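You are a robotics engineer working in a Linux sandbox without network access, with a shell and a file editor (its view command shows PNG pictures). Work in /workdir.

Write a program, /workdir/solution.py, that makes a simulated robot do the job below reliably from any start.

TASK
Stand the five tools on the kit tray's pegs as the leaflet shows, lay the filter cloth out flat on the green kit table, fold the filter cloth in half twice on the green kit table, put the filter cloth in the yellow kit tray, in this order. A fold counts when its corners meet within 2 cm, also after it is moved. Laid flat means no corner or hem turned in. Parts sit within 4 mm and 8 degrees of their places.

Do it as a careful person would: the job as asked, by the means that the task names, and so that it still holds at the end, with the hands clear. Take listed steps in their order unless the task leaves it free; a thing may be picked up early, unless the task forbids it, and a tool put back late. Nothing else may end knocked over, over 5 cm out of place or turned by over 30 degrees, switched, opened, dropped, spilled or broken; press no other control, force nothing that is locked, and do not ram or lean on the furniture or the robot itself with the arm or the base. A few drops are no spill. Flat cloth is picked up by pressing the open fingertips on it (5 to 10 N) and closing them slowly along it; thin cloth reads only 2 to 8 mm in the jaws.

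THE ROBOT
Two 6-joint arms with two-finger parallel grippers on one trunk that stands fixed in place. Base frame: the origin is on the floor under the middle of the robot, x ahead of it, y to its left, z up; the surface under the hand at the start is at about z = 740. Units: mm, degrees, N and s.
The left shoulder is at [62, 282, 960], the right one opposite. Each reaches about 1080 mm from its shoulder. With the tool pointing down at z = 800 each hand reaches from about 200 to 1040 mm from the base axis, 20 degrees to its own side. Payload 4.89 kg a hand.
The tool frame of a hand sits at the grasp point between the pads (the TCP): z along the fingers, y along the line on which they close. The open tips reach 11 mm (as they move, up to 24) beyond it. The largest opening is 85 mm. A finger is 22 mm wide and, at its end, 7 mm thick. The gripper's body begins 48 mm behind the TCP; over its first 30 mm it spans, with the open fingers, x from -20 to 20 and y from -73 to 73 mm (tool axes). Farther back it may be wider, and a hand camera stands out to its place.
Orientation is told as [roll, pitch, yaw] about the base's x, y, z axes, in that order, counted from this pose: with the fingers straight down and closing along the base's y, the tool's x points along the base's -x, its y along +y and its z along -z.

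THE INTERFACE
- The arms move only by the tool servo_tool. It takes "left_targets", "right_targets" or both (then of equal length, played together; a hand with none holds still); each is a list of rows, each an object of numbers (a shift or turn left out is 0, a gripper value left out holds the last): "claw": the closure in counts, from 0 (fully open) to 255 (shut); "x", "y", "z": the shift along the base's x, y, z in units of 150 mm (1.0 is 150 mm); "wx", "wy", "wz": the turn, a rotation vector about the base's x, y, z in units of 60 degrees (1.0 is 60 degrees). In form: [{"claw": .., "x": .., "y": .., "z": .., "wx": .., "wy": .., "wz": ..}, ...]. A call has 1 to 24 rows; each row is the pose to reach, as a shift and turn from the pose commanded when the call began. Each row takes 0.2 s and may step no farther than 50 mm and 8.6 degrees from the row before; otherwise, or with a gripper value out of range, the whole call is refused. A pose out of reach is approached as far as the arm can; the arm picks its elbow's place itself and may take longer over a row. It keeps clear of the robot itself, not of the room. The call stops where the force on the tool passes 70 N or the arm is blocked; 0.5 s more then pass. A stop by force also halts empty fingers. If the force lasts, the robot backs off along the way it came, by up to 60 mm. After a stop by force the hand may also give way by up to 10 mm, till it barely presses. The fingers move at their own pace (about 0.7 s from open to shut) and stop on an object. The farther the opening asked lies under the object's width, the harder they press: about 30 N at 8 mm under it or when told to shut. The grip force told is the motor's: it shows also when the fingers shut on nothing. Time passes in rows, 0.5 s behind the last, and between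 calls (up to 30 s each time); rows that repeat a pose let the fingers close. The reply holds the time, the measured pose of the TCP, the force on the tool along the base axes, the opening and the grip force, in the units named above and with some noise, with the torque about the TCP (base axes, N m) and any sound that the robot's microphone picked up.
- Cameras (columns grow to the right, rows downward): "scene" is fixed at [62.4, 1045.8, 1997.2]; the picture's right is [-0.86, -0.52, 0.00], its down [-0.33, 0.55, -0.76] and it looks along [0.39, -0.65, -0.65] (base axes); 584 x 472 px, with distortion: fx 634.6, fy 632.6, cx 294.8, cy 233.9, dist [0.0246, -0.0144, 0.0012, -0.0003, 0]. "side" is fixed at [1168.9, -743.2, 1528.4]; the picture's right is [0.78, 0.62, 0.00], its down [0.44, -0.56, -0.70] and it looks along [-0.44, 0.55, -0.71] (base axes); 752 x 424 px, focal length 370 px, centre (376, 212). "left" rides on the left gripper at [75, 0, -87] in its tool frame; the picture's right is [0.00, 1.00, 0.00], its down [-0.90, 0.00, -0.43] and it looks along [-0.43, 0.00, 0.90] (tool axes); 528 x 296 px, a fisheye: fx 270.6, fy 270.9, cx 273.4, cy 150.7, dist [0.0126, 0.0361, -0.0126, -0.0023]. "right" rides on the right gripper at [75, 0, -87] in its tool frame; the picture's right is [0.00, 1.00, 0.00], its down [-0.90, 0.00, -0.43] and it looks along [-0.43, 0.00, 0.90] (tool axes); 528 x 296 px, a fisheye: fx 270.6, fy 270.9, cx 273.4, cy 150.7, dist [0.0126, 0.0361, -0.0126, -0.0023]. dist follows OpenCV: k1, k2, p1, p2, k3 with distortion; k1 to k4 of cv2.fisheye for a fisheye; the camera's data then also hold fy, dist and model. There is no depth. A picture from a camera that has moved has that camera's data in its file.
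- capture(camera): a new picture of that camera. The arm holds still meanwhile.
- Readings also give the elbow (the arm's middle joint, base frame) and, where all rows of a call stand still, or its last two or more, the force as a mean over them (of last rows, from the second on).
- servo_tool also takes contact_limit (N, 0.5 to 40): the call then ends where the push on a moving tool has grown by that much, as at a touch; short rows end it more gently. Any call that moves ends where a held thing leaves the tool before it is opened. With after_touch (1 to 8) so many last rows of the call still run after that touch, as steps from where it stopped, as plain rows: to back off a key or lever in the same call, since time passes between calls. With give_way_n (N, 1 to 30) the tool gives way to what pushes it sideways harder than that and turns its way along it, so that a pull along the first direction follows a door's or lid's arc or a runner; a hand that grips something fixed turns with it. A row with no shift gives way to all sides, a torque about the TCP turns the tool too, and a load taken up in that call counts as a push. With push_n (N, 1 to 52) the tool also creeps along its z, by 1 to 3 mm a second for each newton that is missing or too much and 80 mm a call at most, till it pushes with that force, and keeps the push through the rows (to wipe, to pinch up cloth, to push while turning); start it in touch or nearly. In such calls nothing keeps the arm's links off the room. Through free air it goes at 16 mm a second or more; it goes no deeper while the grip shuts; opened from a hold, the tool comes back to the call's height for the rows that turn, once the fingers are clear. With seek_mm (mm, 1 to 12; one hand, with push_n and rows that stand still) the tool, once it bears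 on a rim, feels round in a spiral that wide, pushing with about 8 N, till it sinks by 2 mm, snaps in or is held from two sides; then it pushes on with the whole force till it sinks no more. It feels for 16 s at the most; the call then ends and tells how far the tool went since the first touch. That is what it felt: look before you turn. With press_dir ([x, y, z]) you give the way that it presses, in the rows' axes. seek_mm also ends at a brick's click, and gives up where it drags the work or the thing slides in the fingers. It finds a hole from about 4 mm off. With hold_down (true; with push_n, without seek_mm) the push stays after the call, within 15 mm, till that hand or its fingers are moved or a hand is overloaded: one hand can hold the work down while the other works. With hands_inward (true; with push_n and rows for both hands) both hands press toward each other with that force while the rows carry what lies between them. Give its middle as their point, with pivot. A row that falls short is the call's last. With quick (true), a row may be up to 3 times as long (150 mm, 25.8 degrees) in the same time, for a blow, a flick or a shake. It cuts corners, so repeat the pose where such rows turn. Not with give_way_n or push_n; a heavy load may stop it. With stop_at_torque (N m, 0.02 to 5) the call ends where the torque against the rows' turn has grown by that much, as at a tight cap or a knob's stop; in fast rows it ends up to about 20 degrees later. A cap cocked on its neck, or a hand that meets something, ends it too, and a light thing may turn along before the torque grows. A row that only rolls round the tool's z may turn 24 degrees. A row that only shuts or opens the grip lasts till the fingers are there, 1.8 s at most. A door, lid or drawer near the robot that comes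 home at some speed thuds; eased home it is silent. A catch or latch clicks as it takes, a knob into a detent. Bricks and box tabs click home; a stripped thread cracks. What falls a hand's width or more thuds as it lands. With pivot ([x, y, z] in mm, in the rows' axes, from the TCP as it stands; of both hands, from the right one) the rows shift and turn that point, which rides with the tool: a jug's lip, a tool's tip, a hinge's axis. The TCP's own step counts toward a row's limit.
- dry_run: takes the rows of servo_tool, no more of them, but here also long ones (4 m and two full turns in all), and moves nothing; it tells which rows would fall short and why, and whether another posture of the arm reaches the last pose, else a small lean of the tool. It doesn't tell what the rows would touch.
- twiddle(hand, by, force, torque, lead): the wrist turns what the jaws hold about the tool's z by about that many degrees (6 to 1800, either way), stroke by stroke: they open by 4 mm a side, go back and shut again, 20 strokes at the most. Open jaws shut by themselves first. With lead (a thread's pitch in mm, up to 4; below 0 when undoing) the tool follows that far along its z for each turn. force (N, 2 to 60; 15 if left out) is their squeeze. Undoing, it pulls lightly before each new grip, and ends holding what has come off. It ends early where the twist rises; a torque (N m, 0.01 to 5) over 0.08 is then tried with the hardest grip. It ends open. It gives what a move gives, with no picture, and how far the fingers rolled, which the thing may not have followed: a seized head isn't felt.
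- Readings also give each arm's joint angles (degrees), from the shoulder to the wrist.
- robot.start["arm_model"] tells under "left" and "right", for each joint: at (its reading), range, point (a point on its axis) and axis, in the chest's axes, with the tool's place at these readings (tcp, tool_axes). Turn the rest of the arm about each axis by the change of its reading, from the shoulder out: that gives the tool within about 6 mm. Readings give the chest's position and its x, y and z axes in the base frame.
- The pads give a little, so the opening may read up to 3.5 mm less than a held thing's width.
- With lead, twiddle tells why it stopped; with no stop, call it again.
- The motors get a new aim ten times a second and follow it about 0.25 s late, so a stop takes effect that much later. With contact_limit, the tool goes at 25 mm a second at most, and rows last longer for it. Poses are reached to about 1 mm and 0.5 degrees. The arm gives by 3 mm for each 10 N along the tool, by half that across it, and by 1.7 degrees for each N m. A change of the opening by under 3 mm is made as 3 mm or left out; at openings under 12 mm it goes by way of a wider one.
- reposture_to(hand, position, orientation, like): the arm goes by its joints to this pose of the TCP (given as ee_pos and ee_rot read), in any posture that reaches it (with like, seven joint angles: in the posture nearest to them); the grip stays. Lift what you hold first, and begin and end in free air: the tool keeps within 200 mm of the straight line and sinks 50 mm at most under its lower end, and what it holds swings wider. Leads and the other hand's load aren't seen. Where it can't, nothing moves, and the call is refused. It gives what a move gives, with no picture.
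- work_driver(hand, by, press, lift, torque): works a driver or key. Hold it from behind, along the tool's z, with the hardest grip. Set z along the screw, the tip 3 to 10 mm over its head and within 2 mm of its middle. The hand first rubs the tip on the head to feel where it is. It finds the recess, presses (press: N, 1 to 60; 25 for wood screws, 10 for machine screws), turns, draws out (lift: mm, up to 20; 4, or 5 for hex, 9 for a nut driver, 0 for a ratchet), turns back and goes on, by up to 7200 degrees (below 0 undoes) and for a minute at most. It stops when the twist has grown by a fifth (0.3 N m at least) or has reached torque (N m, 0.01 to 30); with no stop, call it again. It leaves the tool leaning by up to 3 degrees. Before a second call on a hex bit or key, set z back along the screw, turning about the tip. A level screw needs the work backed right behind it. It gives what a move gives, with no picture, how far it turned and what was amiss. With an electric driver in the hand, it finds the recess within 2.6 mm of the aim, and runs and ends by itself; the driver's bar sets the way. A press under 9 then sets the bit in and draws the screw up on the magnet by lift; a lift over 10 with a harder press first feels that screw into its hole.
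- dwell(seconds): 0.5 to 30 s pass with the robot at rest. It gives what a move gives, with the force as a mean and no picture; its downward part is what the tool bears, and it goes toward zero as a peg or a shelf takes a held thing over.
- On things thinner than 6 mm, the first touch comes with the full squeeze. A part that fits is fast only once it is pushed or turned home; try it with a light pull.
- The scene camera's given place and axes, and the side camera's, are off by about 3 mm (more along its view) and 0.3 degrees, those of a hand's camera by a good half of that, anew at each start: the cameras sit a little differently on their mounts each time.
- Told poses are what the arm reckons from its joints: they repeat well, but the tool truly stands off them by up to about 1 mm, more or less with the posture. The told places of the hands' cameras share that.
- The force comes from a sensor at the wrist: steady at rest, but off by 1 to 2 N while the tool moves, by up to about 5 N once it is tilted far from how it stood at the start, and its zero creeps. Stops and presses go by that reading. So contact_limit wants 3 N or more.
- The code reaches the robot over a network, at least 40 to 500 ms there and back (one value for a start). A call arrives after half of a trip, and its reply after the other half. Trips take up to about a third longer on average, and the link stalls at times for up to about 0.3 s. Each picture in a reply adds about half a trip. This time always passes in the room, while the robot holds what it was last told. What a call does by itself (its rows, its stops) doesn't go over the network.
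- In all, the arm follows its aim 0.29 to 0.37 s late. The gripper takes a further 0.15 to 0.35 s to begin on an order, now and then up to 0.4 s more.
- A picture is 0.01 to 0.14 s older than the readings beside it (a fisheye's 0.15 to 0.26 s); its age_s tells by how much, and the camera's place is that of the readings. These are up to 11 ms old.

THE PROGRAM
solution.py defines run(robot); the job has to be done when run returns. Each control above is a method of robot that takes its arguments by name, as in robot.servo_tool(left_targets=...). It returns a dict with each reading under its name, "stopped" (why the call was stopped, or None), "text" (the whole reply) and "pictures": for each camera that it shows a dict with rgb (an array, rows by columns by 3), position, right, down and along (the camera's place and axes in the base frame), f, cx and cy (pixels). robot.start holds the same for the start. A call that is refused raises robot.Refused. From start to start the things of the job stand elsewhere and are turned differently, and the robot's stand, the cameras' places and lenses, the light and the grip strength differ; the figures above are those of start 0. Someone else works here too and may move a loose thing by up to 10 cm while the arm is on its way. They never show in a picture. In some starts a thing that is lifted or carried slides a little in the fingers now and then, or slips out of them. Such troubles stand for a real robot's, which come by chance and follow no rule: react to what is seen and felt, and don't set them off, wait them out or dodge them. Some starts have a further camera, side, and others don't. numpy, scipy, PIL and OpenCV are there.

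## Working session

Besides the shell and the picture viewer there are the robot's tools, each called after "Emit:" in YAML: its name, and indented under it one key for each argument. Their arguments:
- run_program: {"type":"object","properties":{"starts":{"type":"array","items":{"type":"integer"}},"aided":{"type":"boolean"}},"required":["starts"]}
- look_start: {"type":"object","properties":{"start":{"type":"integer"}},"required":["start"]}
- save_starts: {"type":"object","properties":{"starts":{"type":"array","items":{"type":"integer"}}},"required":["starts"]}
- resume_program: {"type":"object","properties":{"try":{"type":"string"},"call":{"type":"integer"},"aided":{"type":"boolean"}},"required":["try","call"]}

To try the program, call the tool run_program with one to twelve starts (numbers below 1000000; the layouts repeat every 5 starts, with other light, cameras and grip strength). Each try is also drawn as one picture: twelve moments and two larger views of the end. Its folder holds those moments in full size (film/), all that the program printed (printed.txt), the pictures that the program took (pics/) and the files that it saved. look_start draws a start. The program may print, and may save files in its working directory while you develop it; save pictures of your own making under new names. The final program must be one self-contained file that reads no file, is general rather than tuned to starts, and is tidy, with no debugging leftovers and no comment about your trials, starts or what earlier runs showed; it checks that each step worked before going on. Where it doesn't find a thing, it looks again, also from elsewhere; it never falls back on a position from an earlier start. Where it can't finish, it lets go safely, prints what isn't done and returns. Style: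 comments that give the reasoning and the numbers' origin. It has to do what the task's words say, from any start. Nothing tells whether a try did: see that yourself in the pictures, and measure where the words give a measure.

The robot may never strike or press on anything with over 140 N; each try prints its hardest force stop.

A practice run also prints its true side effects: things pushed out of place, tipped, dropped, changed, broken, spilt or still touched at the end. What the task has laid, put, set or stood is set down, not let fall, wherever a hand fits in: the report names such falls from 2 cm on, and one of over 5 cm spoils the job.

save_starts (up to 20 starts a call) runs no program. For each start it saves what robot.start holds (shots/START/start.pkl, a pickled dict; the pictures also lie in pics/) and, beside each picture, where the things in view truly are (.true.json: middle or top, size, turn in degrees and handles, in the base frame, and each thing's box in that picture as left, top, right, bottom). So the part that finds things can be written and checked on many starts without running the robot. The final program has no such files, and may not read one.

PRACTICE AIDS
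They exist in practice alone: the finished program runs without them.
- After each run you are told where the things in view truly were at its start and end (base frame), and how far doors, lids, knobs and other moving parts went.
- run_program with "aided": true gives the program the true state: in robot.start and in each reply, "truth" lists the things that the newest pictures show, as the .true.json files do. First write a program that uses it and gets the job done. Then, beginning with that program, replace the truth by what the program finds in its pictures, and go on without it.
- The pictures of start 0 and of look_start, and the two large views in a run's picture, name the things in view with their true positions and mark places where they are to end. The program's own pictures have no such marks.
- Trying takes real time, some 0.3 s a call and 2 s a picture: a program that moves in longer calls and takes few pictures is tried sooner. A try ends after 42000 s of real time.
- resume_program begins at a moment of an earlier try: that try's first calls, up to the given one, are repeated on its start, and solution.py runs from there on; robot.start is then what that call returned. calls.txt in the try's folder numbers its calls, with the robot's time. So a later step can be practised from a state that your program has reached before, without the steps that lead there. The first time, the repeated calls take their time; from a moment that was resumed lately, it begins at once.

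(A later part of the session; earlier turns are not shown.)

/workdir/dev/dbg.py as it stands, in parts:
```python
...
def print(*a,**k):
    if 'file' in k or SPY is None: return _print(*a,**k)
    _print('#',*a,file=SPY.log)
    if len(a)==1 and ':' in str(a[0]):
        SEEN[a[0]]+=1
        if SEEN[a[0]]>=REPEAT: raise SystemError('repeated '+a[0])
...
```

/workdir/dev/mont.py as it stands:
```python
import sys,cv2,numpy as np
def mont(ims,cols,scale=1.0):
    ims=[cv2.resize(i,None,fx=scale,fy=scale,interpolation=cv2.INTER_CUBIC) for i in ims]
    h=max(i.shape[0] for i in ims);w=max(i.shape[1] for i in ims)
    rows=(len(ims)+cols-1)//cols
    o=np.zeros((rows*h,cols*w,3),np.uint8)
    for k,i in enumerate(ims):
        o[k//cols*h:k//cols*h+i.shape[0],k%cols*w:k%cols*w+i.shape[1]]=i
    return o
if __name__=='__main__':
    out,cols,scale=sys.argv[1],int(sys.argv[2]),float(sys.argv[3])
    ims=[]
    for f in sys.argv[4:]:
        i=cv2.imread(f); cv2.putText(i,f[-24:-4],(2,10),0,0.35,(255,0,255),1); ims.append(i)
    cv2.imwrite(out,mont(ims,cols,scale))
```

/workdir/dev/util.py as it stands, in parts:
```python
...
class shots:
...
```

```bash
cd /workdir; cut -c1-150 runs/046_start9/log.txt | tail -42
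```

```text
1 PIC 0 scene cloth<rep [[965,119,1],[712,188,10],[629,-54,3],[905,-135,5]] 0.85 20.0
2 t432/10 rub L [711.7,188.0,37.1] [0,0,29] F[-1,0,0] g0.0/24
3 t434/22 rub L [713.4,187.7,25.1] [0,0,29] F[-4,0,26] g0.0/23
4 t435/27 rise<rub L [712.3,188.1,68.4] [0,0,29] F[-1,0,0] g0.0/24
5 PIC 1 scene cloth<rep [[965,119,1],[713,188,8],[629,-54,3],[905,-135,5]] 0.85 20.0
6 t439/37 park<closeup R [599.4,-520.8,250.6] [0,0,0] F[-1,0,0] g0.0/27
7 t442/46 closeup<look L [730.2,157.6,50.3] [0,0,-60] F[0,-1,0] g85.1/0
8 PIC 2 left closeup<look [[965,119,1],[713,188,8],[629,-54,3],[905,-135,5]] 0.85 20.0
9 t446/56 rub L [712.4,188.6,38.1] [0,0,29] F[0,-1,0] g0.0/26
10 t448/73 rub L [728.7,162.3,25.4] [0,0,29] F[-1,2,15] g0.0/26
11 t449/80 rise<rub L [727.3,162.3,73.2] [0,0,29] F[0,0,0] g0.0/27
12 PIC 3 scene cloth<rep [[966,119,1],[715,185,8],[629,-54,3],[905,-135,5]] 0.85 20.0
13 t453/89 closeup<look L [732.3,154.1,50.0] [0,0,-60] F[-1,0,0] g84.7/0
14 PIC 4 left closeup<look [[966,119,1],[715,185,8],[629,-54,3],[905,-135,5]] 0.85 20.0
15 t457/101  L [580.2,459.7,249.6] [0,0,0] F[-1,0,-1] g0.0/24 R [807.1,10.3,33.5] [19,-7,19] F[0,0,-1] g0.0/27
16 t458/110  R [808.3,10.4,25.9] [19,-7,19] F[-3,-2,26] g0.0/26
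17 t462/136 rub L [741.2,137.1,37.7] [0,0,29] F[-1,-1,0] g0.0/24
18 t466/168 rub L [696.2,219.6,25.2] [-3,0,29] F[22,-41,8] g0.0/24
19 t467/178 rise<rub L [694.4,219.6,71.1] [-3,0,30] F[25,-44,-12] g0.0/24
20 t468/187  R [791.1,38.9,66.0] [20,-6,19] F[-12,22,0] g0.0/27
21 PIC 5 scene cloth<rep [[882,202,1],[680,259,25],[632,60,3],[882,-63,5]] 0.64 57.0
22 t470/203 park<closeup R [757.0,-10.6,91.2] [21,-5,16] F[-5,27,0] g0.0/26 stops so far: 1, the hardest at 95 N stopped in row 5 (left hand): the for
```

```bash
cd /workdir && tail -1 runs/046_start9/log.txt; ls runs/046_start9/film; cd dev; python3 - <<'E'
from util import *
S=shots(46,'9'); f=sorted(glob.glob('/workdir/runs/046_start9/film/*'))[-1]
a=cv2.imread(f); print(a.shape); b=cv2.imread(S.files[5]); print(b.shape)
t=[t for t in S.meta[5]['truth'] if t['name']=='filter cloth'][0]; print(t)
cv2.imwrite('/workdir/tmp/a.png',mont([cv2.resize(x,(780,int(780*x.shape[0]/x.shape[1]))) for x in (a,b,cv2.imread(S.files[2]),cv2.imread(S.files[4]))],2))
E
```

```text
22 t470/203 park<closeup R [757.0,-10.6,91.2] [21,-5,16] F[-5,27,0] g0.0/26 stops so far: 1, the hardest at 95 N stopped in row 5 (left hand): the force on the tool passed its limit at 95 N (the readings are from after the stop)
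00_390s.png
01_411s.png
02_411s.png
03_429s.png
04_430s.png
05_430s.png
06_435s.png
07_435s.png
08_450s.png
09_468s.png
10_468s.png
11_470s.png
(400, 640, 3)
(472, 584, 3)
{'name': 'filter cloth', 'centre': [765.0, 71.0, 759.0], 'corners': [[882.0, 202.0, 741.0], [680.0, 259.0, 765.0], [609.0, 23.0, 744.0], [874.0, -103.0, 741.0]], 'top_z': 797.0, 'own_corners': [[882.0, 202.0, 741.0], [680.0, 259.0, 765.0], [632.0, 60.0, 743.0], [882.0, -63.0, 745.0]], 'lies_open': 0.64}
```

View /workdir/tmp/a.png

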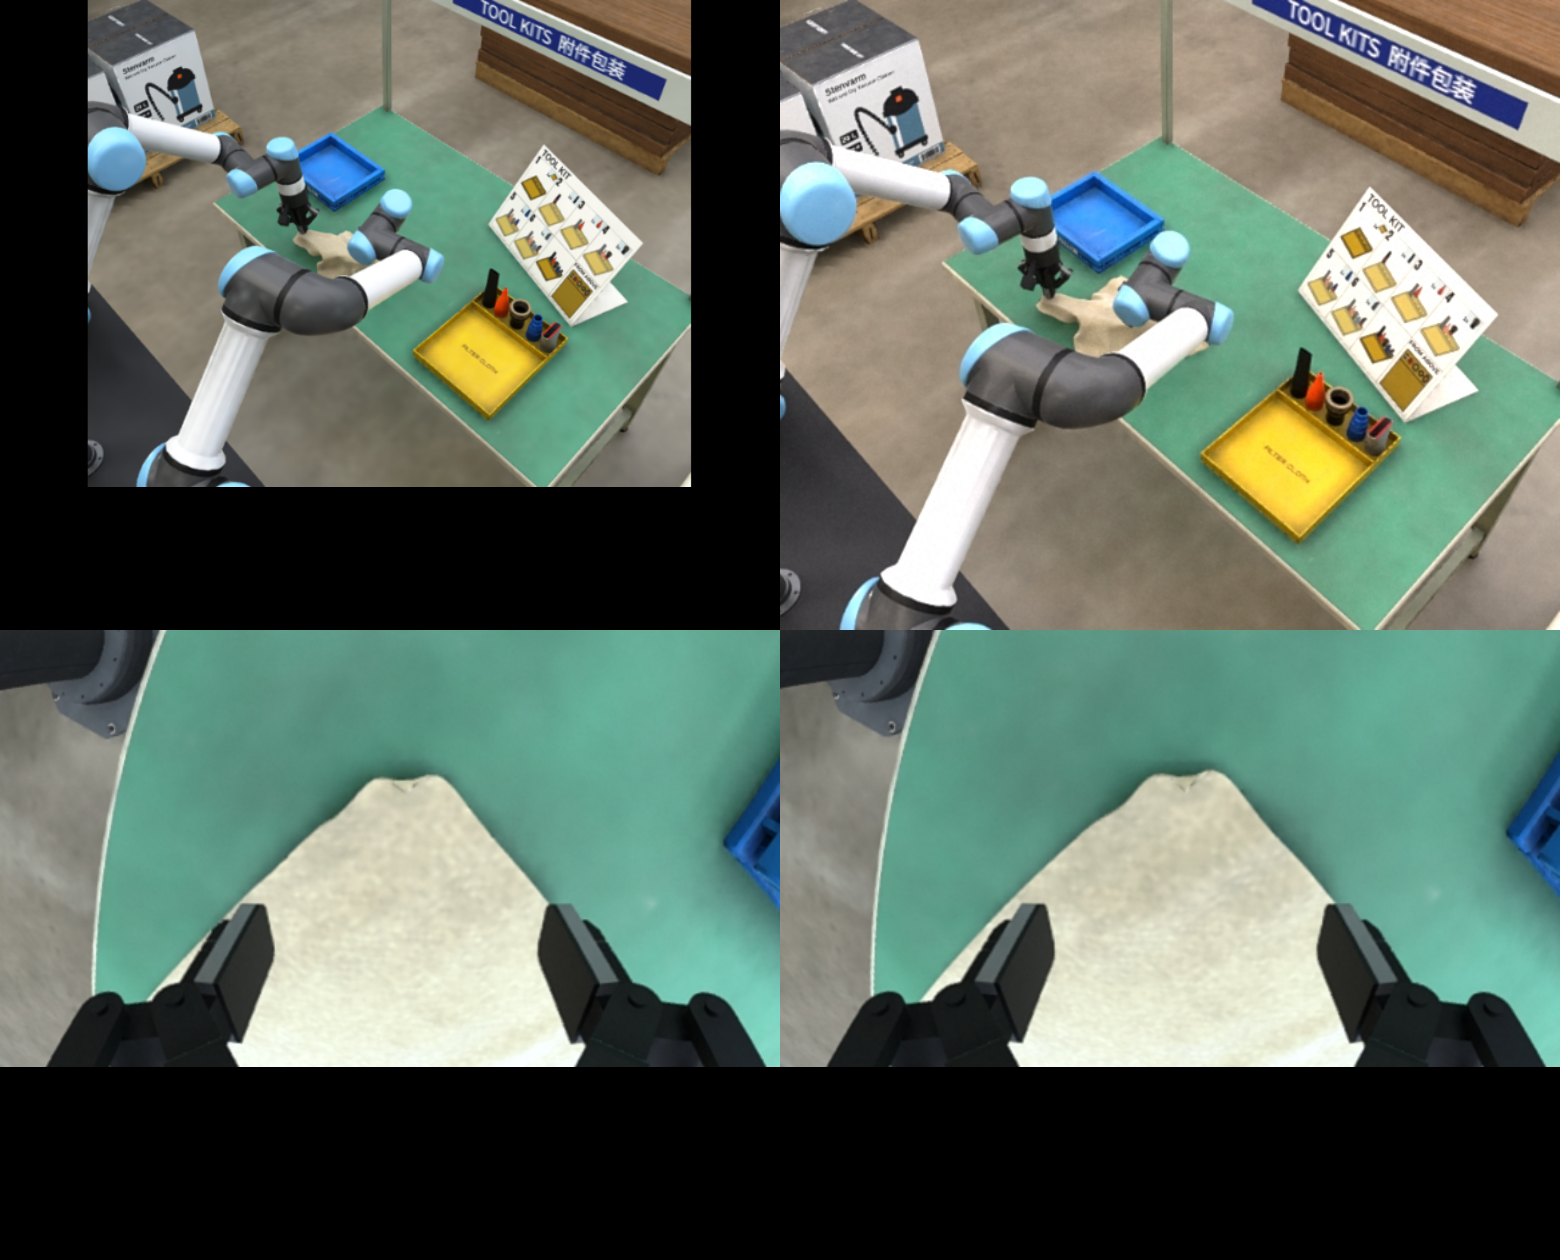

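```bash
cd /workdir && ls && wc -l src/*.py && cat src/10_base.py
```

```text
__pycache__
dev
old
pics
runs
shots
solution.py
src
start0
tmp
   288 src/10_base.py
   227 src/20_vision.py
   399 src/30_world.py
   359 src/40_tools.py
   114 src/45_outline.py
   265 src/50_cloth.py
   431 src/55_clothwork.py
    38 src/60_run.py
  2121 total
import collections
import functools
import itertools

import cv2
import numpy as np
from scipy import ndimage, optimize, sparse
from scipy.sparse import csgraph
from scipy.spatial.transform import Rotation

# --------------------------------------------------------------------------
# The robot: geometry, moves and pictures.  Units: mm, degrees, N.
# --------------------------------------------------------------------------
HANDS = ("left", "right")
SIDE = {"left": 1.0, "right": -1.0}
OTHER = {"left": "right", "right": "left"}
UP = np.array([0.0, 0.0, 1.0])
TABLE_Z = 740.0
# Link lengths, as robot.start["arm_model"] gives them.
ARM_BASE = np.array([60.0, 420.0, 960.0])
UPPER_ARM, FOREARM, WRIST_SIDE, WRIST_LINK, WRIST_TO_TCP = 425.0, 392.0, 134.0, 100.0, 242.0
# The tool's axes at orientation [0, 0, 0], and the hand camera in the tool's frame.
TOOL_AXES = np.diag([-1.0, 1.0, -1.0])
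CAMERA_IN_TOOL = np.array([75.0, 0.0, -87.0])
CAMERA_AXES = np.array([[0.0, 1.0, 0.0], [-0.903, 0.0, -0.43], [-0.43, 0.0, 0.903]])
MAX_GAP = 85.2
# Above the 1 to 2 N by which the force reading is off in motion.
TOUCH = 5.0


class Trouble(Exception):
    """A step did not work out; the caller looks again and retries."""


class Beyond(Trouble):
    """A thing is out of sight or of reach, which trying again will hardly mend."""


def unit(v):
    v = np.asarray(v, float)
    return v / max(np.linalg.norm(v), 1e-9)


def dist(a, b):
    return float(np.linalg.norm(np.subtract(a, b)))


def heading(angle):
    return np.array([np.cos(np.radians(angle)), np.sin(np.radians(angle))])


def bearing(v):
    return float(np.degrees(np.arctan2(v[1], v[0])))


def left_of(v):
    return np.array([-v[1], v[0]])


def wrap(angle, period=360.0):
    return (angle + period / 2) % period - period / 2


def above(xy, height):
    """The point that lies so high over the table."""
    return np.array([xy[0], xy[1], TABLE_Z + height])


def facing(yaw, lean=0.0, toward=None):
    """Fingers down and yawed, then swung by `lean` to point toward a bearing."""
    axis = -left_of(heading(yaw if toward is None else toward))
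    return (Rotation.from_rotvec(np.r_[axis, 0.0] * lean, degrees=True)
            * Rotation.from_euler("z", yaw, degrees=True))


def yawed(angle):
    return Rotation.from_euler("z", angle, degrees=True)


def yaw_of(rot):
    """A hand's yaw, read off the line on which its fingers close."""
    return wrap(bearing(rot.apply([0.0, 1.0, 0.0])) - 90)


def between(first, second, share):
    """The pose (position, rotation) part of the way from one pose to another."""
    turn = (second[1] * first[1].inv()).as_rotvec()
    return first[0] + (second[0] - first[0]) * share, Rotation.from_rotvec(turn * share) * first[1]


def poses_along(way):
    """The poses through some waypoints, at most 25 mm and 12 degrees apart."""
    for first, second in zip(way, way[1:]):
        steps = max(dist(first[0], second[0]) / 25, np.degrees((second[1] * first[1].inv()).magnitude()) / 12)
        for share in np.linspace(0, 1, 2 + int(steps)):
            yield between(first, second, share)


def tool_axes(rot):
    return rot.as_matrix() @ TOOL_AXES


def tip_reach(gap):
    """How far the tips stand beyond the TCP: they swing on 57 mm links, 11 mm open to 24 shut."""
    return 24.0 - 57.0 + np.sqrt(57.0 ** 2 - (gap / 2 - 6.3) ** 2)


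def tips_at(point, rot, gap=0.0):
    """The pose with the fingertips to both sides of a point and their lowest edge at its height."""
    axes = tool_axes(rot)
    return point + (11 * abs(axes[2, 0]) + (gap / 2 + 7) * abs(axes[2, 1])) * UP - tip_reach(gap) * axes[:, 2], rot


def arm_base(hand):
    return ARM_BASE * [1.0, SIDE[hand], 1.0]


def outward(hand, point):
    """The bearing of a point from the arm's own base."""
    return bearing(np.asarray(point)[:2] - arm_base(hand)[:2])


def posture(hand, pos, rot):
    """The wrist's middle, the way in which the link behind it points, and the bearing of the arm's plane."""
    along = tool_axes(rot)[:, 2]
    wrist = pos - WRIST_TO_TCP * along
    aside = np.degrees(np.arcsin(min(WRIST_SIDE / dist(wrist[:2], arm_base(hand)[:2]), 1.0)))
    plane = outward(hand, wrist) + SIDE[hand] * aside
    return wrist, np.cross(along, np.r_[heading(plane + 90), 0.0]), plane


def reach_margin(hand, pos, rot):
    """By how many mm the arm, elbow up, is short of being stretched; below 0 if it can't get there."""
    axes, base = tool_axes(rot), arm_base(hand)
    wrist, link, plane = posture(hand, pos, rot)
    roll = np.degrees(np.arctan2(link @ axes[:, 1], -link @ axes[:, 0]))
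    # Stay 20 degrees off the wrist's singularity and inside the last joint's 175 degrees.
    if dist(wrist[:2], base[:2]) < 2 * WRIST_SIDE or np.linalg.norm(link) < 0.34 or abs(roll) > 168:
        return -1000.0
    joint = wrist - WRIST_LINK * unit(link) - base
    return UPPER_ARM + FOREARM - float(np.hypot(joint[:2] @ heading(plane), joint[2]))


def within_reach(hand, pos, rot, margin=6.0):
    """The rotation, leaned away from the arm's base by as little as it takes to reach pos."""
    axis = np.r_[-left_of(heading(outward(hand, pos))), 0.0]
    leaning = (Rotation.from_rotvec(axis * lean, degrees=True) * rot for lean in range(0, 70, 2))
    return next((r for r in leaning if reach_margin(hand, pos, r) > margin), rot)


def reaching(hand, point, rot, gap=0.0):
    """As tips_at, with the hand leaned outward by as much as the reach asks."""
    axis = np.r_[-left_of(heading(outward(hand, point))), 0.0]
    for lean in range(0, 70, 2):
        pose = tips_at(point, Rotation.from_rotvec(axis * lean, degrees=True) * rot, gap)
        if reach_margin(hand, *pose) > 8:
            return pose
    raise Beyond(f"the {hand} hand does not reach that far")


def hand_spheres(pos, rot, gap):
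    """Centres and radii of spheres that stand for fingers, links, body, camera and wrist."""
    tip, half = tip_reach(gap), gap / 2
    finger = [(6, half + 3.5, tip - 4, 5), (6, half + 6, tip - 22, 8), (4, half + 12, tip - 42, 14),
              (0, half / 2 + 36, -48, 18), (0, 42, -72, 22)]
    parts = np.array([(sx * x, sy * y, z, r) for x, y, z, r in finger for sx in (1, -1) for sy in (1, -1)]
                     + [(0, 0, -70, 22), (0, 0, -115, 40), (82, 0, -101, 26)] + [(0, 0, z, 44) for z in (-165, -220, -270)])
    return pos + parts[:, :3] @ tool_axes(rot).T, parts[:, 3]


def arms_apart(left, right, gap=MAX_GAP):
    """The least distance between the arms at two poses; the wrist's housings are 80 mm thick."""
    spheres = []
    for hand, (pos, rot) in zip(HANDS, (left, right)):
        centres, radii = hand_spheres(pos, rot, gap)
        wrist, link, plane = posture(hand, pos, rot)
        housings = wrist + np.array([(50, 0), (100, 0), (130, 0), (100, 67), (100, 134)]) @ [
            -unit(link), np.r_[SIDE[hand] * heading(plane + 90), 0.0]]
        spheres.append((np.vstack([centres, housings]), np.r_[radii, [42.0] * len(housings)]))
    (first, first_radii), (second, second_radii) = spheres
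    return float((np.linalg.norm(first[:, None] - second, axis=-1) - first_radii[:, None] - second_radii).min())


class Rig:
    """The two arms, commanded in absolute poses."""

    def __init__(self, robot):
        self.robot = robot
        self.state = robot.start
        # Rows count from the pose last commanded, so that is kept here.
        self.aim = {hand: (self.pos(hand), self.rot(hand)) for hand in HANDS}
        self.mount_error = {hand: np.zeros(6) for hand in HANDS}

    def pos(self, hand):
        return np.array(self.state[hand + "_ee_pos"], float)

    def rot(self, hand):
        return Rotation.from_euler("xyz", self.state[hand + "_ee_rot"], degrees=True)

    def gap(self, hand):
        return float(self.state[hand + "_finger_gap"])

    def squeeze(self, hand):
        return float(self.state[hand + "_grasp_force"])

    def force(self, hand):
        return np.array(self.state[hand + "_contact_force"], float)

    def steady_force(self, hand):
        self.state = self.robot.dwell(seconds=1.0)
        return self.force(hand)

    def tips(self, hand):
        return self.pos(hand) + tip_reach(self.gap(hand)) * tool_axes(self.rot(hand))[:, 2]

    def picture(self, hand):
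        return Picture(self.robot.capture(camera=hand)["pictures"][hand], self.gap(hand), self.mount_error[hand])

    def play(self, rows, **options):
        """Run rows of (position, rotation, opening or None) per hand; gives why they stopped, or None."""
        for first in range(0, len(next(iter(rows.values()))), 24):
            targets = {}
            for hand, poses in rows.items():
                origin, turned = self.aim[hand]
                targets[hand + "_targets"] = part = []
                for pos, rot, gap in poses[first:first + 24]:
                    step = np.r_[(pos - origin) / 150.0, (rot * turned.inv()).as_rotvec(degrees=True) / 60.0]
                    part.append(dict(zip(("x", "y", "z", "wx", "wy", "wz"), map(float, step))))
                    if gap is not None:
                        part[-1]["claw"] = float(np.clip(255.0 * (1.0 - gap / MAX_GAP), 0.0, 255.0))
            try:
                self.state = self.robot.servo_tool(**targets, **options)
            except self.robot.Refused as refusal:
                raise Trouble(f"a move was refused: {refusal}") from refusal
            stopped = self.state["stopped"]
            for hand, poses in rows.items():
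                pos, rot, _ = poses[first:first + 24][-1]
                # After a stop, a press or a row that fell short, the robot aims at where it stands.
                miss = dist(pos, self.pos(hand)) + 60 * (rot * self.rot(hand).inv()).magnitude()
                give = 1.5 + 0.6 * np.linalg.norm(self.force(hand))
                lost = self.state["stopped"] or miss > give or "push_n" in options
                self.aim[hand] = (self.pos(hand), self.rot(hand)) if lost else (pos, rot)
                if miss > 15 and "push_n" not in options:
                    stopped = stopped or f"the {hand} hand fell short"
            if stopped:
                return stopped
        return None

    def closest(self, paths):
        """How near the arms come to each other on their way, as far as that is under 100 mm."""
        count = max(map(len, paths.values()))
        stages = list(zip(*([self.aim[hand], *paths.get(hand, [self.aim[hand]] * count)] for hand in HANDS)))
        least = 100.0
        for first, second in zip(stages, stages[1:]):
            for share in np.linspace(1, 0, 1 + int(max(dist(a[0], b[0]) for a, b in zip(first, second)) / 35), endpoint=False):
                left, right = (between(a, b, share) for a, b in zip(first, second))
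                if dist(left[0][:2], right[0][:2]) < 400:
                    least = min(least, arms_apart(left, right))
        return least

    def follow(self, paths, speed=240.0, gap=None, **options):
        """Take each hand through its (position, rotation) waypoints, the hands in step."""
        if self.closest(paths) < min(arms_apart(*map(self.aim.get, HANDS)) - 2, 0.0):
            raise Trouble("the arms would touch each other")
        rows = {hand: [] for hand in paths}
        last = {hand: self.aim[hand] for hand in paths}
        most_turn = 24.0 if options.get("quick") else 8.2
        for stage in zip(*paths.values()):
            goals = {hand: (np.asarray(pos, float), rot) for hand, (pos, rot) in zip(paths, stage)}
            count = int(np.ceil(max(max(dist(pos, last[hand][0]) / (0.2 * speed),
                                        np.degrees((rot * last[hand][1].inv()).magnitude()) / most_turn)
                                    for hand, (pos, rot) in goals.items()) - 1e-6))
            for hand, goal in goals.items():
                rows[hand] += [(*between(last[hand], goal, i / count), gap) for i in range(1, count + 1)]
            last = goals
        rows = {hand: poses or [(*last[hand], gap)] for hand, poses in rows.items()}
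        return self.play(rows, **options)

    def move(self, hand, pos, rot=None, **options):
        return self.follow({hand: [(pos, self.aim[hand][1] if rot is None else rot)]}, **options)

    def shift(self, hand, by, **options):
        return self.move(hand, self.aim[hand][0] + by, **options)

    def jaws(self, gaps):
        """Open or shut fingers; such a row lasts until they are there."""
        self.play({hand: [(*self.aim[hand], gap)] for hand, gap in gaps.items()})
```

```bash
cd /workdir && cat src/50_cloth.py
```

```text
# --------------------------------------------------------------------------
# Handling cloth: pinching it up, leading it through the air and laying it down.
# --------------------------------------------------------------------------
# A pinch draws this much cloth up into a ridge.  Its outer finger stands just inside the hem, 8 mm, since a
# finger that comes from outside rides over the cloth; and half its width and 5 mm from the side.
SPAN, HEM, INSET = 40.0, 48.0, 16.0
# From this height, at which a pinched hem is still clear of the table, the hands go down and back as far.
SWEEP = 34.0
# A layer of cloth reads 1.2 mm in the jaws, four of them 3.2 mm or more.
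ONE_LAYER, TWO_LAYERS, FOUR_LAYERS = 0.7, 1.4, 3.0
# At the table's edge the tips come this near to it, and draw back by this much as they close.
EDGE_GAP, EDGE_RETREAT = 5.0, 4.0
# The wrist's end stop lets the hands lean by 70 degrees there; the opening clears a fold's loop, 25 mm high.
EDGE_LEAN, EDGE_OPENING = 60.0, 66.0
# Cloth that is caught on the bin comes off under about 16 N; the bin, held halfway along, then needs twice that.
TUG, STEADYING = 18.0, 48.0


def around(box, by):
    """The points that lie so far outside a box's walls."""
    return CELLS[np.abs(box_distance(box.place, box.half, CELLS) - by) < CELL / 2]


class ClothHands:
    def __init__(self, bench):
        self.bench = bench
        self.rig = bench.rig
        # For each hand that holds cloth: the point between its fingertips, and its rotation.
        self.held = {}
        # Whether the finger next to the cloth's edge is the one on the tool's +y (1) or -y (-1).
        self.outer = {}

    def plan_grips(self, wishes, span=SPAN, turn=0.0, pivot=None):
        """Cost and rotations of the best way to pinch at {hand: (spot, outer finger's bearing)}.

        The hands may have to `turn` together afterwards, with their middle over `pivot`.
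        They lean only about the line on which the fingers close, so that both tips bear on the cloth.
        """
        obstacles = self.bench.obstacles()
        middle = above(np.mean([spot for spot, _ in wishes.values()], axis=0), 0)
        stages = [(middle, yawed(0))] + [(above(pivot, 0), yawed(share * turn)) for share in (0, 0.2, 0.5, 1) if turn]
        options = []
        for hand, (spot, way) in wishes.items():
            options.append([])
            for yaw, lean in itertools.product((way - 90, way + 90), range(-36, 37, 4)):
                pos, rot = tips_at(above(spot + span / 2 * heading(way), 0), facing(yaw, lean), span)
                roll = wrap(yaw - outward(hand, spot) - 10 * SIDE[hand])
                roll = max(abs(roll), abs(roll + turn))
                room = clearance(obstacles, *hand_spheres(pos, rot, span))
                # In the end the camera had better stand out to the left, away from the tools.
                cost = abs(lean) + 0.05 * roll + 200 * (roll > 150) + 5 * max(15 - room, 0) + 15 * (wrap(yaw + turn) > 0)
                if room > 4 and reach_margin(hand, pos + 50 * UP, rot) > 6:
                    options[-1].append((cost, rot, [(at + turned.apply(pos - middle), turned * rot) for at, turned in stages]))
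        for choice in sorted(itertools.product(*options), key=lambda choice: sum(grip[0] for grip in choice))[:500]:
            if len(choice) == 1 or all(arms_apart(*poses) > 16 for poses in zip(choice[0][2], choice[1][2])):
                return sum(grip[0] for grip in choice), {hand: grip[1] for hand, grip in zip(wishes, choice)}
        return np.inf, None

    def pinch(self, spots, rots, ways=None, span=SPAN, push=7.0, least=ONE_LAYER):
        """Press open fingertips on the cloth and close them on the spots.

        With `ways`, the outer fingers' bearings, the inner fingers stand still and only the hem is drawn in.
        """
        def pose(hand, height, gap):
            back = 0.0 if ways is None else gap / 2 * heading(ways[hand])
            return tips_at(above(spots[hand] + back, height + self.bench.floor(spots[hand])), rots[hand], span)
        stopped = self.rig.follow({hand: [pose(hand, 45, span), pose(hand, 7, span)] for hand in spots}, gap=span)
        if stopped:
            raise Trouble(stopped)
        gaps = [span, span, *np.linspace(span, 0, 6 if ways is None else 7)[1:]]
        # The fingers lag the arm by about a row.
        rows = list(zip([span] + gaps, gaps + [0.0] * (ways is not None)))
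        stopped = self.rig.play({hand: [(*pose(hand, 7, before), gap) for before, gap in rows] for hand in spots},
                                push_n=push, press_dir=[0, 0, -1])
        for hand, spot in spots.items():
            self.held[hand] = (above(spot, 3 + self.bench.floor(spot)), rots[hand])
            self.outer[hand] = 1.0 if ways is None else np.sign(tool_axes(rots[hand])[:2, 1] @ heading(ways[hand]))
        if stopped or min(map(self.rig.gap, spots)) < least:
            raise Trouble(stopped or "the pinch has missed the cloth")

    def take_edge(self, spots, rots, least):
        """Take cloth that droops over the table's edge by its faces: the lower finger lifts it, the upper comes down on it.

        `rots` are the hands' rotations before they lean, with the fingers closing across the edge.
        """
        rig = self.rig
        leaning = {hand: facing(0, EDGE_LEAN) * rot for hand, rot in rots.items()}

        def pose(hand, back, height, gap=EDGE_OPENING):
            """By where the lower fingertip is."""
            _, across, along = tool_axes(leaning[hand]).T
            tip = above(spots[hand] - (back, 0), height)
            return tip + gap / 2 * np.sign(across[2]) * across - tip_reach(gap) * along, leaning[hand]
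        ways = {hand: [(above(spot - (75, 0), 130), rots[hand]), pose(hand, 50, -26)] for hand, spot in spots.items()}
        self.bench.travel({hand: way[0] for hand, way in ways.items()}, EDGE_OPENING)
        # The lower finger draws back a little as it rises, as the cloth's edge does; else it would ruck up the lowest layer.
        shares = np.clip(np.arange(-1, 17) / 15, 0, 1)
        stopped = (rig.follow(ways)
                   or rig.follow({hand: [pose(hand, 0, -26)] for hand in spots}, speed=90)
                   or rig.play({hand: [(*pose(hand, EDGE_RETREAT * before, 29 * before - 26, EDGE_OPENING * (1 - before)), EDGE_OPENING * (1 - share))
                                       for before, share in zip(shares, shares[1:])] for hand in spots}))
        if stopped or min(map(rig.gap, spots)) < least:
            rig.jaws({hand: 40.0 for hand in spots})
            rig.follow({hand: way[::-1] for hand, way in ways.items()})
            raise Trouble(stopped or "the fingers have missed the cloth at the table's edge")
        self.held = {hand: (above(spot - (EDGE_RETREAT, 0), -3), leaning[hand]) for hand, spot in spots.items()}

    def lift_out(self, cells):
        """Lift the cloth, which covers these cells, out of the bin, while the other hand holds that down by its rim."""
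        box = self.bench.bin
        (hand, (point, _)), = self.held.items()
        other = OTHER[hand]
        press = min(around(box, -5), key=lambda at: dist(at, point[:2] + (-60, 120 * SIDE[other]))
                    - 3 * min(np.linalg.norm(cells - at, axis=1).min(), 30))
        # The hand leans away from the other one and bears on an edge of its tips; open, they would fold.
        way = outward(other, press) - 20 * SIDE[other]
        pose = reaching(other, above(press + 10 * heading(way), box.height + 5), facing(way, 30))
        self.bench.travel({other: pose}, 0.0, lowest=130)
        self.rig.play({other: [(*pose, None)] * 5}, push_n=STEADYING, press_dir=[0, 0, -1], hold_down=True)
        try:
            self.draw_free(hand)
        finally:
            # The first 30 mm only take the press off.
            self.rig.play({other: [(self.rig.pos(other) + rise * UP, pose[1], None) for rise in (30, 60)]})

    def draw_free(self, hand):
        """The cloth may be caught on a wall.  Its pull then tells where, and it is drawn off upward from outside that wall."""
        rig, box = self.rig, self.bench.bin
        point, rot = self.held[hand]
        limit = TUG / 2
        for _ in range(6):
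            way = [reaching(hand, at, rot) for at in np.linspace(point, above(point, 410), 8)[1:]]
            stopped = rig.follow({hand: way}, contact_limit=limit)
            self.held[hand] = point, _ = rig.tips(hand), rot
            if rig.gap(hand) < ONE_LAYER:
                raise Trouble("the cloth has slipped from the fingers")
            if not stopped:
                return
            taut = rig.steady_force(hand)
            self.lead({hand: (point - 30 * UP, rot)})
            pull = taut - rig.steady_force(hand)
            print("pull", pull, point)  # DBG
            if pull[2] < -2:
                snag = (point + pull * (TABLE_Z + box.height / 2 - point[2]) / pull[2])[:2]
                overs = (np.r_[at, point[2] - 30] for at in sorted(around(box, 30), key=lambda at: dist(at, snag)))
                over = next(at for at in overs if arms_apart(**{**rig.aim, hand: reaching(hand, at, rot)}) > 12)
                print("snag", snag, over)  # DBG
                self.lead({hand: (over, rot)})
                limit = TUG
            point, _ = self.held[hand]
        raise Beyond("the cloth is caught in its bin")

    def middle(self):
        return np.mean([point[:2] for point, _ in self.held.values()], axis=0)

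    def station(self, middle, height, across=None, rots=None):
        """The holding hands about a middle, as far apart as they are; `across` is the bearing from right to left."""
        half = np.zeros(2) if len(self.held) == 1 else (self.held["left"][0] - self.held["right"][0])[:2] / 2
        half = half if across is None else np.linalg.norm(half) * heading(across)
        return {hand: (above(middle + SIDE[hand] * half, height), (rots or {}).get(hand, rot))
                for hand, (_, rot) in self.held.items()}

    def lead(self, *stations, speed=200.0):
        """Take the cloth through some stations; two hands swing round each other and so keep it taut."""
        paths = {hand: [] for hand in self.held}
        for goal in stations:
            first, last = (np.array([station[hand][0] for hand in paths]) for station in (self.held, goal))
            turn = max(np.degrees((goal[hand][1] * self.held[hand][1].inv()).magnitude()) for hand in paths)
            count = 1 + int(max(np.linalg.norm(last - first, axis=1).max() / (0.2 * speed), turn / 7.5))
            for share in np.arange(1, count + 1) / count:
                points = first + (last - first) * share
                if len(paths) == 2:
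                    width = dist(*first) + (dist(*last) - dist(*first)) * share
                    points = points.mean(axis=0) + (points - points.mean(axis=0)) * width / dist(*points)
                for hand, point in zip(paths, points):
                    paths[hand].append(reaching(hand, point, between(self.held[hand], goal[hand], share)[1]))
            self.held = dict(goal)
        stopped = self.rig.follow(paths, speed=245, gap=0.0)
        if stopped or min(map(self.rig.gap, paths)) < ONE_LAYER:
            raise Trouble(stopped or "the cloth has slipped from the fingers")

    def width(self):
        return dist(self.held["left"][0], self.held["right"][0])

    def stretch(self, most):
        """Draw the hands apart until the cloth pulls back."""
        across = unit(self.held["left"][0] - self.held["right"][0])
        before, step = dist(*map(self.rig.pos, HANDS)), (most - self.width()) / 2 * across
        self.rig.follow({hand: [(self.rig.aim[hand][0] + SIDE[hand] * step, self.rig.aim[hand][1])] for hand in HANDS},
                        speed=20, contact_limit=3.5)
        # The stop comes a little late, by some 3 mm for each hand.
        gained = (dist(*map(self.rig.pos, HANDS)) - before) / 2 - 3
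        self.held = {hand: (point + SIDE[hand] * gained * across, rot) for hand, (point, rot) in self.held.items()}

    def touch_down(self, way, end, hanging, rots=None, low=10.0, flatter=1.0):
        """Lay hanging cloth out toward a bearing.

        The hands go ahead faster than they sink, which sweeps the lower edge back before it can tuck under.
        """
        steps = ((hanging + 52, hanging + 25), (hanging - 8, hanging - 14), (24, low + 13), (0, low))
        stations = [self.station(end - flatter * back * heading(way), height, rots=rots) for back, height in steps]
        height = max(min(hanging + 30, 330), *(point[2] - TABLE_Z for point, _ in self.held.values()))
        self.lead(self.station(self.middle(), height), stations[0])
        self.lead(*stations[1:], speed=170)

    def rise(self, hands, by=55.0):
        for hand in hands:
            self.held.pop(hand, None)
        poses = {hand: (self.rig.aim[hand][0] + by * UP, self.rig.aim[hand][1]) for hand in hands}
        self.rig.follow({hand: [(pos, within_reach(hand, pos, rot))] for hand, (pos, rot) in poses.items()})

    def release(self, *hands):
        self.rig.jaws({hand: 55.0 for hand in hands})
        self.rise(hands, 70.0)

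    def unpinch(self, span=SPAN + 4, draw=(0.0, 0.0)):
        """Undo a pinch: the fingers open while they press, which smooths the ridge out, and may then draw the cloth on."""
        gaps = [None, None, *np.linspace(0, span, 1 + int(span / 7))[1:], span]
        rows = {}
        for hand in self.held:
            pos, rot = self.rig.aim[hand]
            out = np.r_[unit(self.outer[hand] * tool_axes(rot)[:2, 1]), 0.0]
            rows[hand] = [(pos + out * (before or 0.0) / 2, rot, gap) for before, gap in zip([0.0] + gaps, gaps)]
            rows[hand] += [(pos + out * span / 2 + share * np.r_[draw, 0.0], rot, span) for share in (0.3, 0.7, 1.0) if any(draw)]
        self.rig.play(rows, push_n=5.0, press_dir=[0, 0, -1])
        self.rise(list(rows))

    def settle(self, way):
        """End a laying toward a bearing.

        The pinched hem hangs straight down.  A short way back sweeps it outward, and then the slack is drawn out.
        """
        self.lead(self.station(self.middle() - SWEEP * heading(way), 5), speed=80)
        self.unpinch(draw=(SWEEP + 6) * heading(way))

    def wipe(self, hand, spot, way, rot, length):
        """One finger holds the cloth down while the other strokes outward and turns back what lies in its way."""
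        self.bench.travel_alone(hand, *tips_at(above(spot, 6), rot), gap=0.0)
        self.held[hand], self.outer[hand] = (above(spot, 3), rot), np.sign(tool_axes(rot)[:2, 1] @ heading(way))
        self.unpinch(length)

    def sweep_off(self, way):
        """Let go of a fold; the rear finger pushes it over, so that it falls ahead and not back on the cloth."""
        self.rig.jaws({hand: 22.0 for hand in self.held})
        ahead = np.r_[42 * heading(way), 3.0]
        self.rig.follow({hand: [reaching(hand, point + ahead + rise * UP, rot) for rise in (0, 45)]
                         for hand, (point, rot) in self.held.items()}, speed=150)
        self.held = {}

    def slide(self, spots, by, rots, gap=0.0, turn=0.0):
        """Press fingertips on the cloth, draw it over the table and turn it about their middle."""
        middle = np.mean(list(spots.values()), axis=0)
        shares = np.r_[0.0, 0.0, np.linspace(0, 1, 2 + min(int(max(np.linalg.norm(by) / 12, abs(turn) / 4)), 19)), 1.0]
        rows = {}
        for hand, spot in spots.items():
            turns = [yawed(share * turn) for share in shares]
            points = [above(middle + share * by, 10) + turned.apply([*(spot - middle), 0]) for share, turned in zip(shares, turns)]
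            # The hand leans throughout by as much as the farthest point asks.
            far, turned = max(zip(points, turns), key=lambda pair: dist(pair[0], arm_base(hand)))
            rot = turned.inv() * reaching(hand, far + 40 * UP, turned * rots[hand])[1]
            rows[hand] = [(*tips_at(point, turned * rot, gap), None) for point, turned in zip(points, turns)]
        self.bench.travel({hand: poses[0][:2] for hand, poses in rows.items()}, gap)
        self.rig.play(rows, push_n=5.0, press_dir=[0, 0, -1])
        self.rise(list(rows))
```

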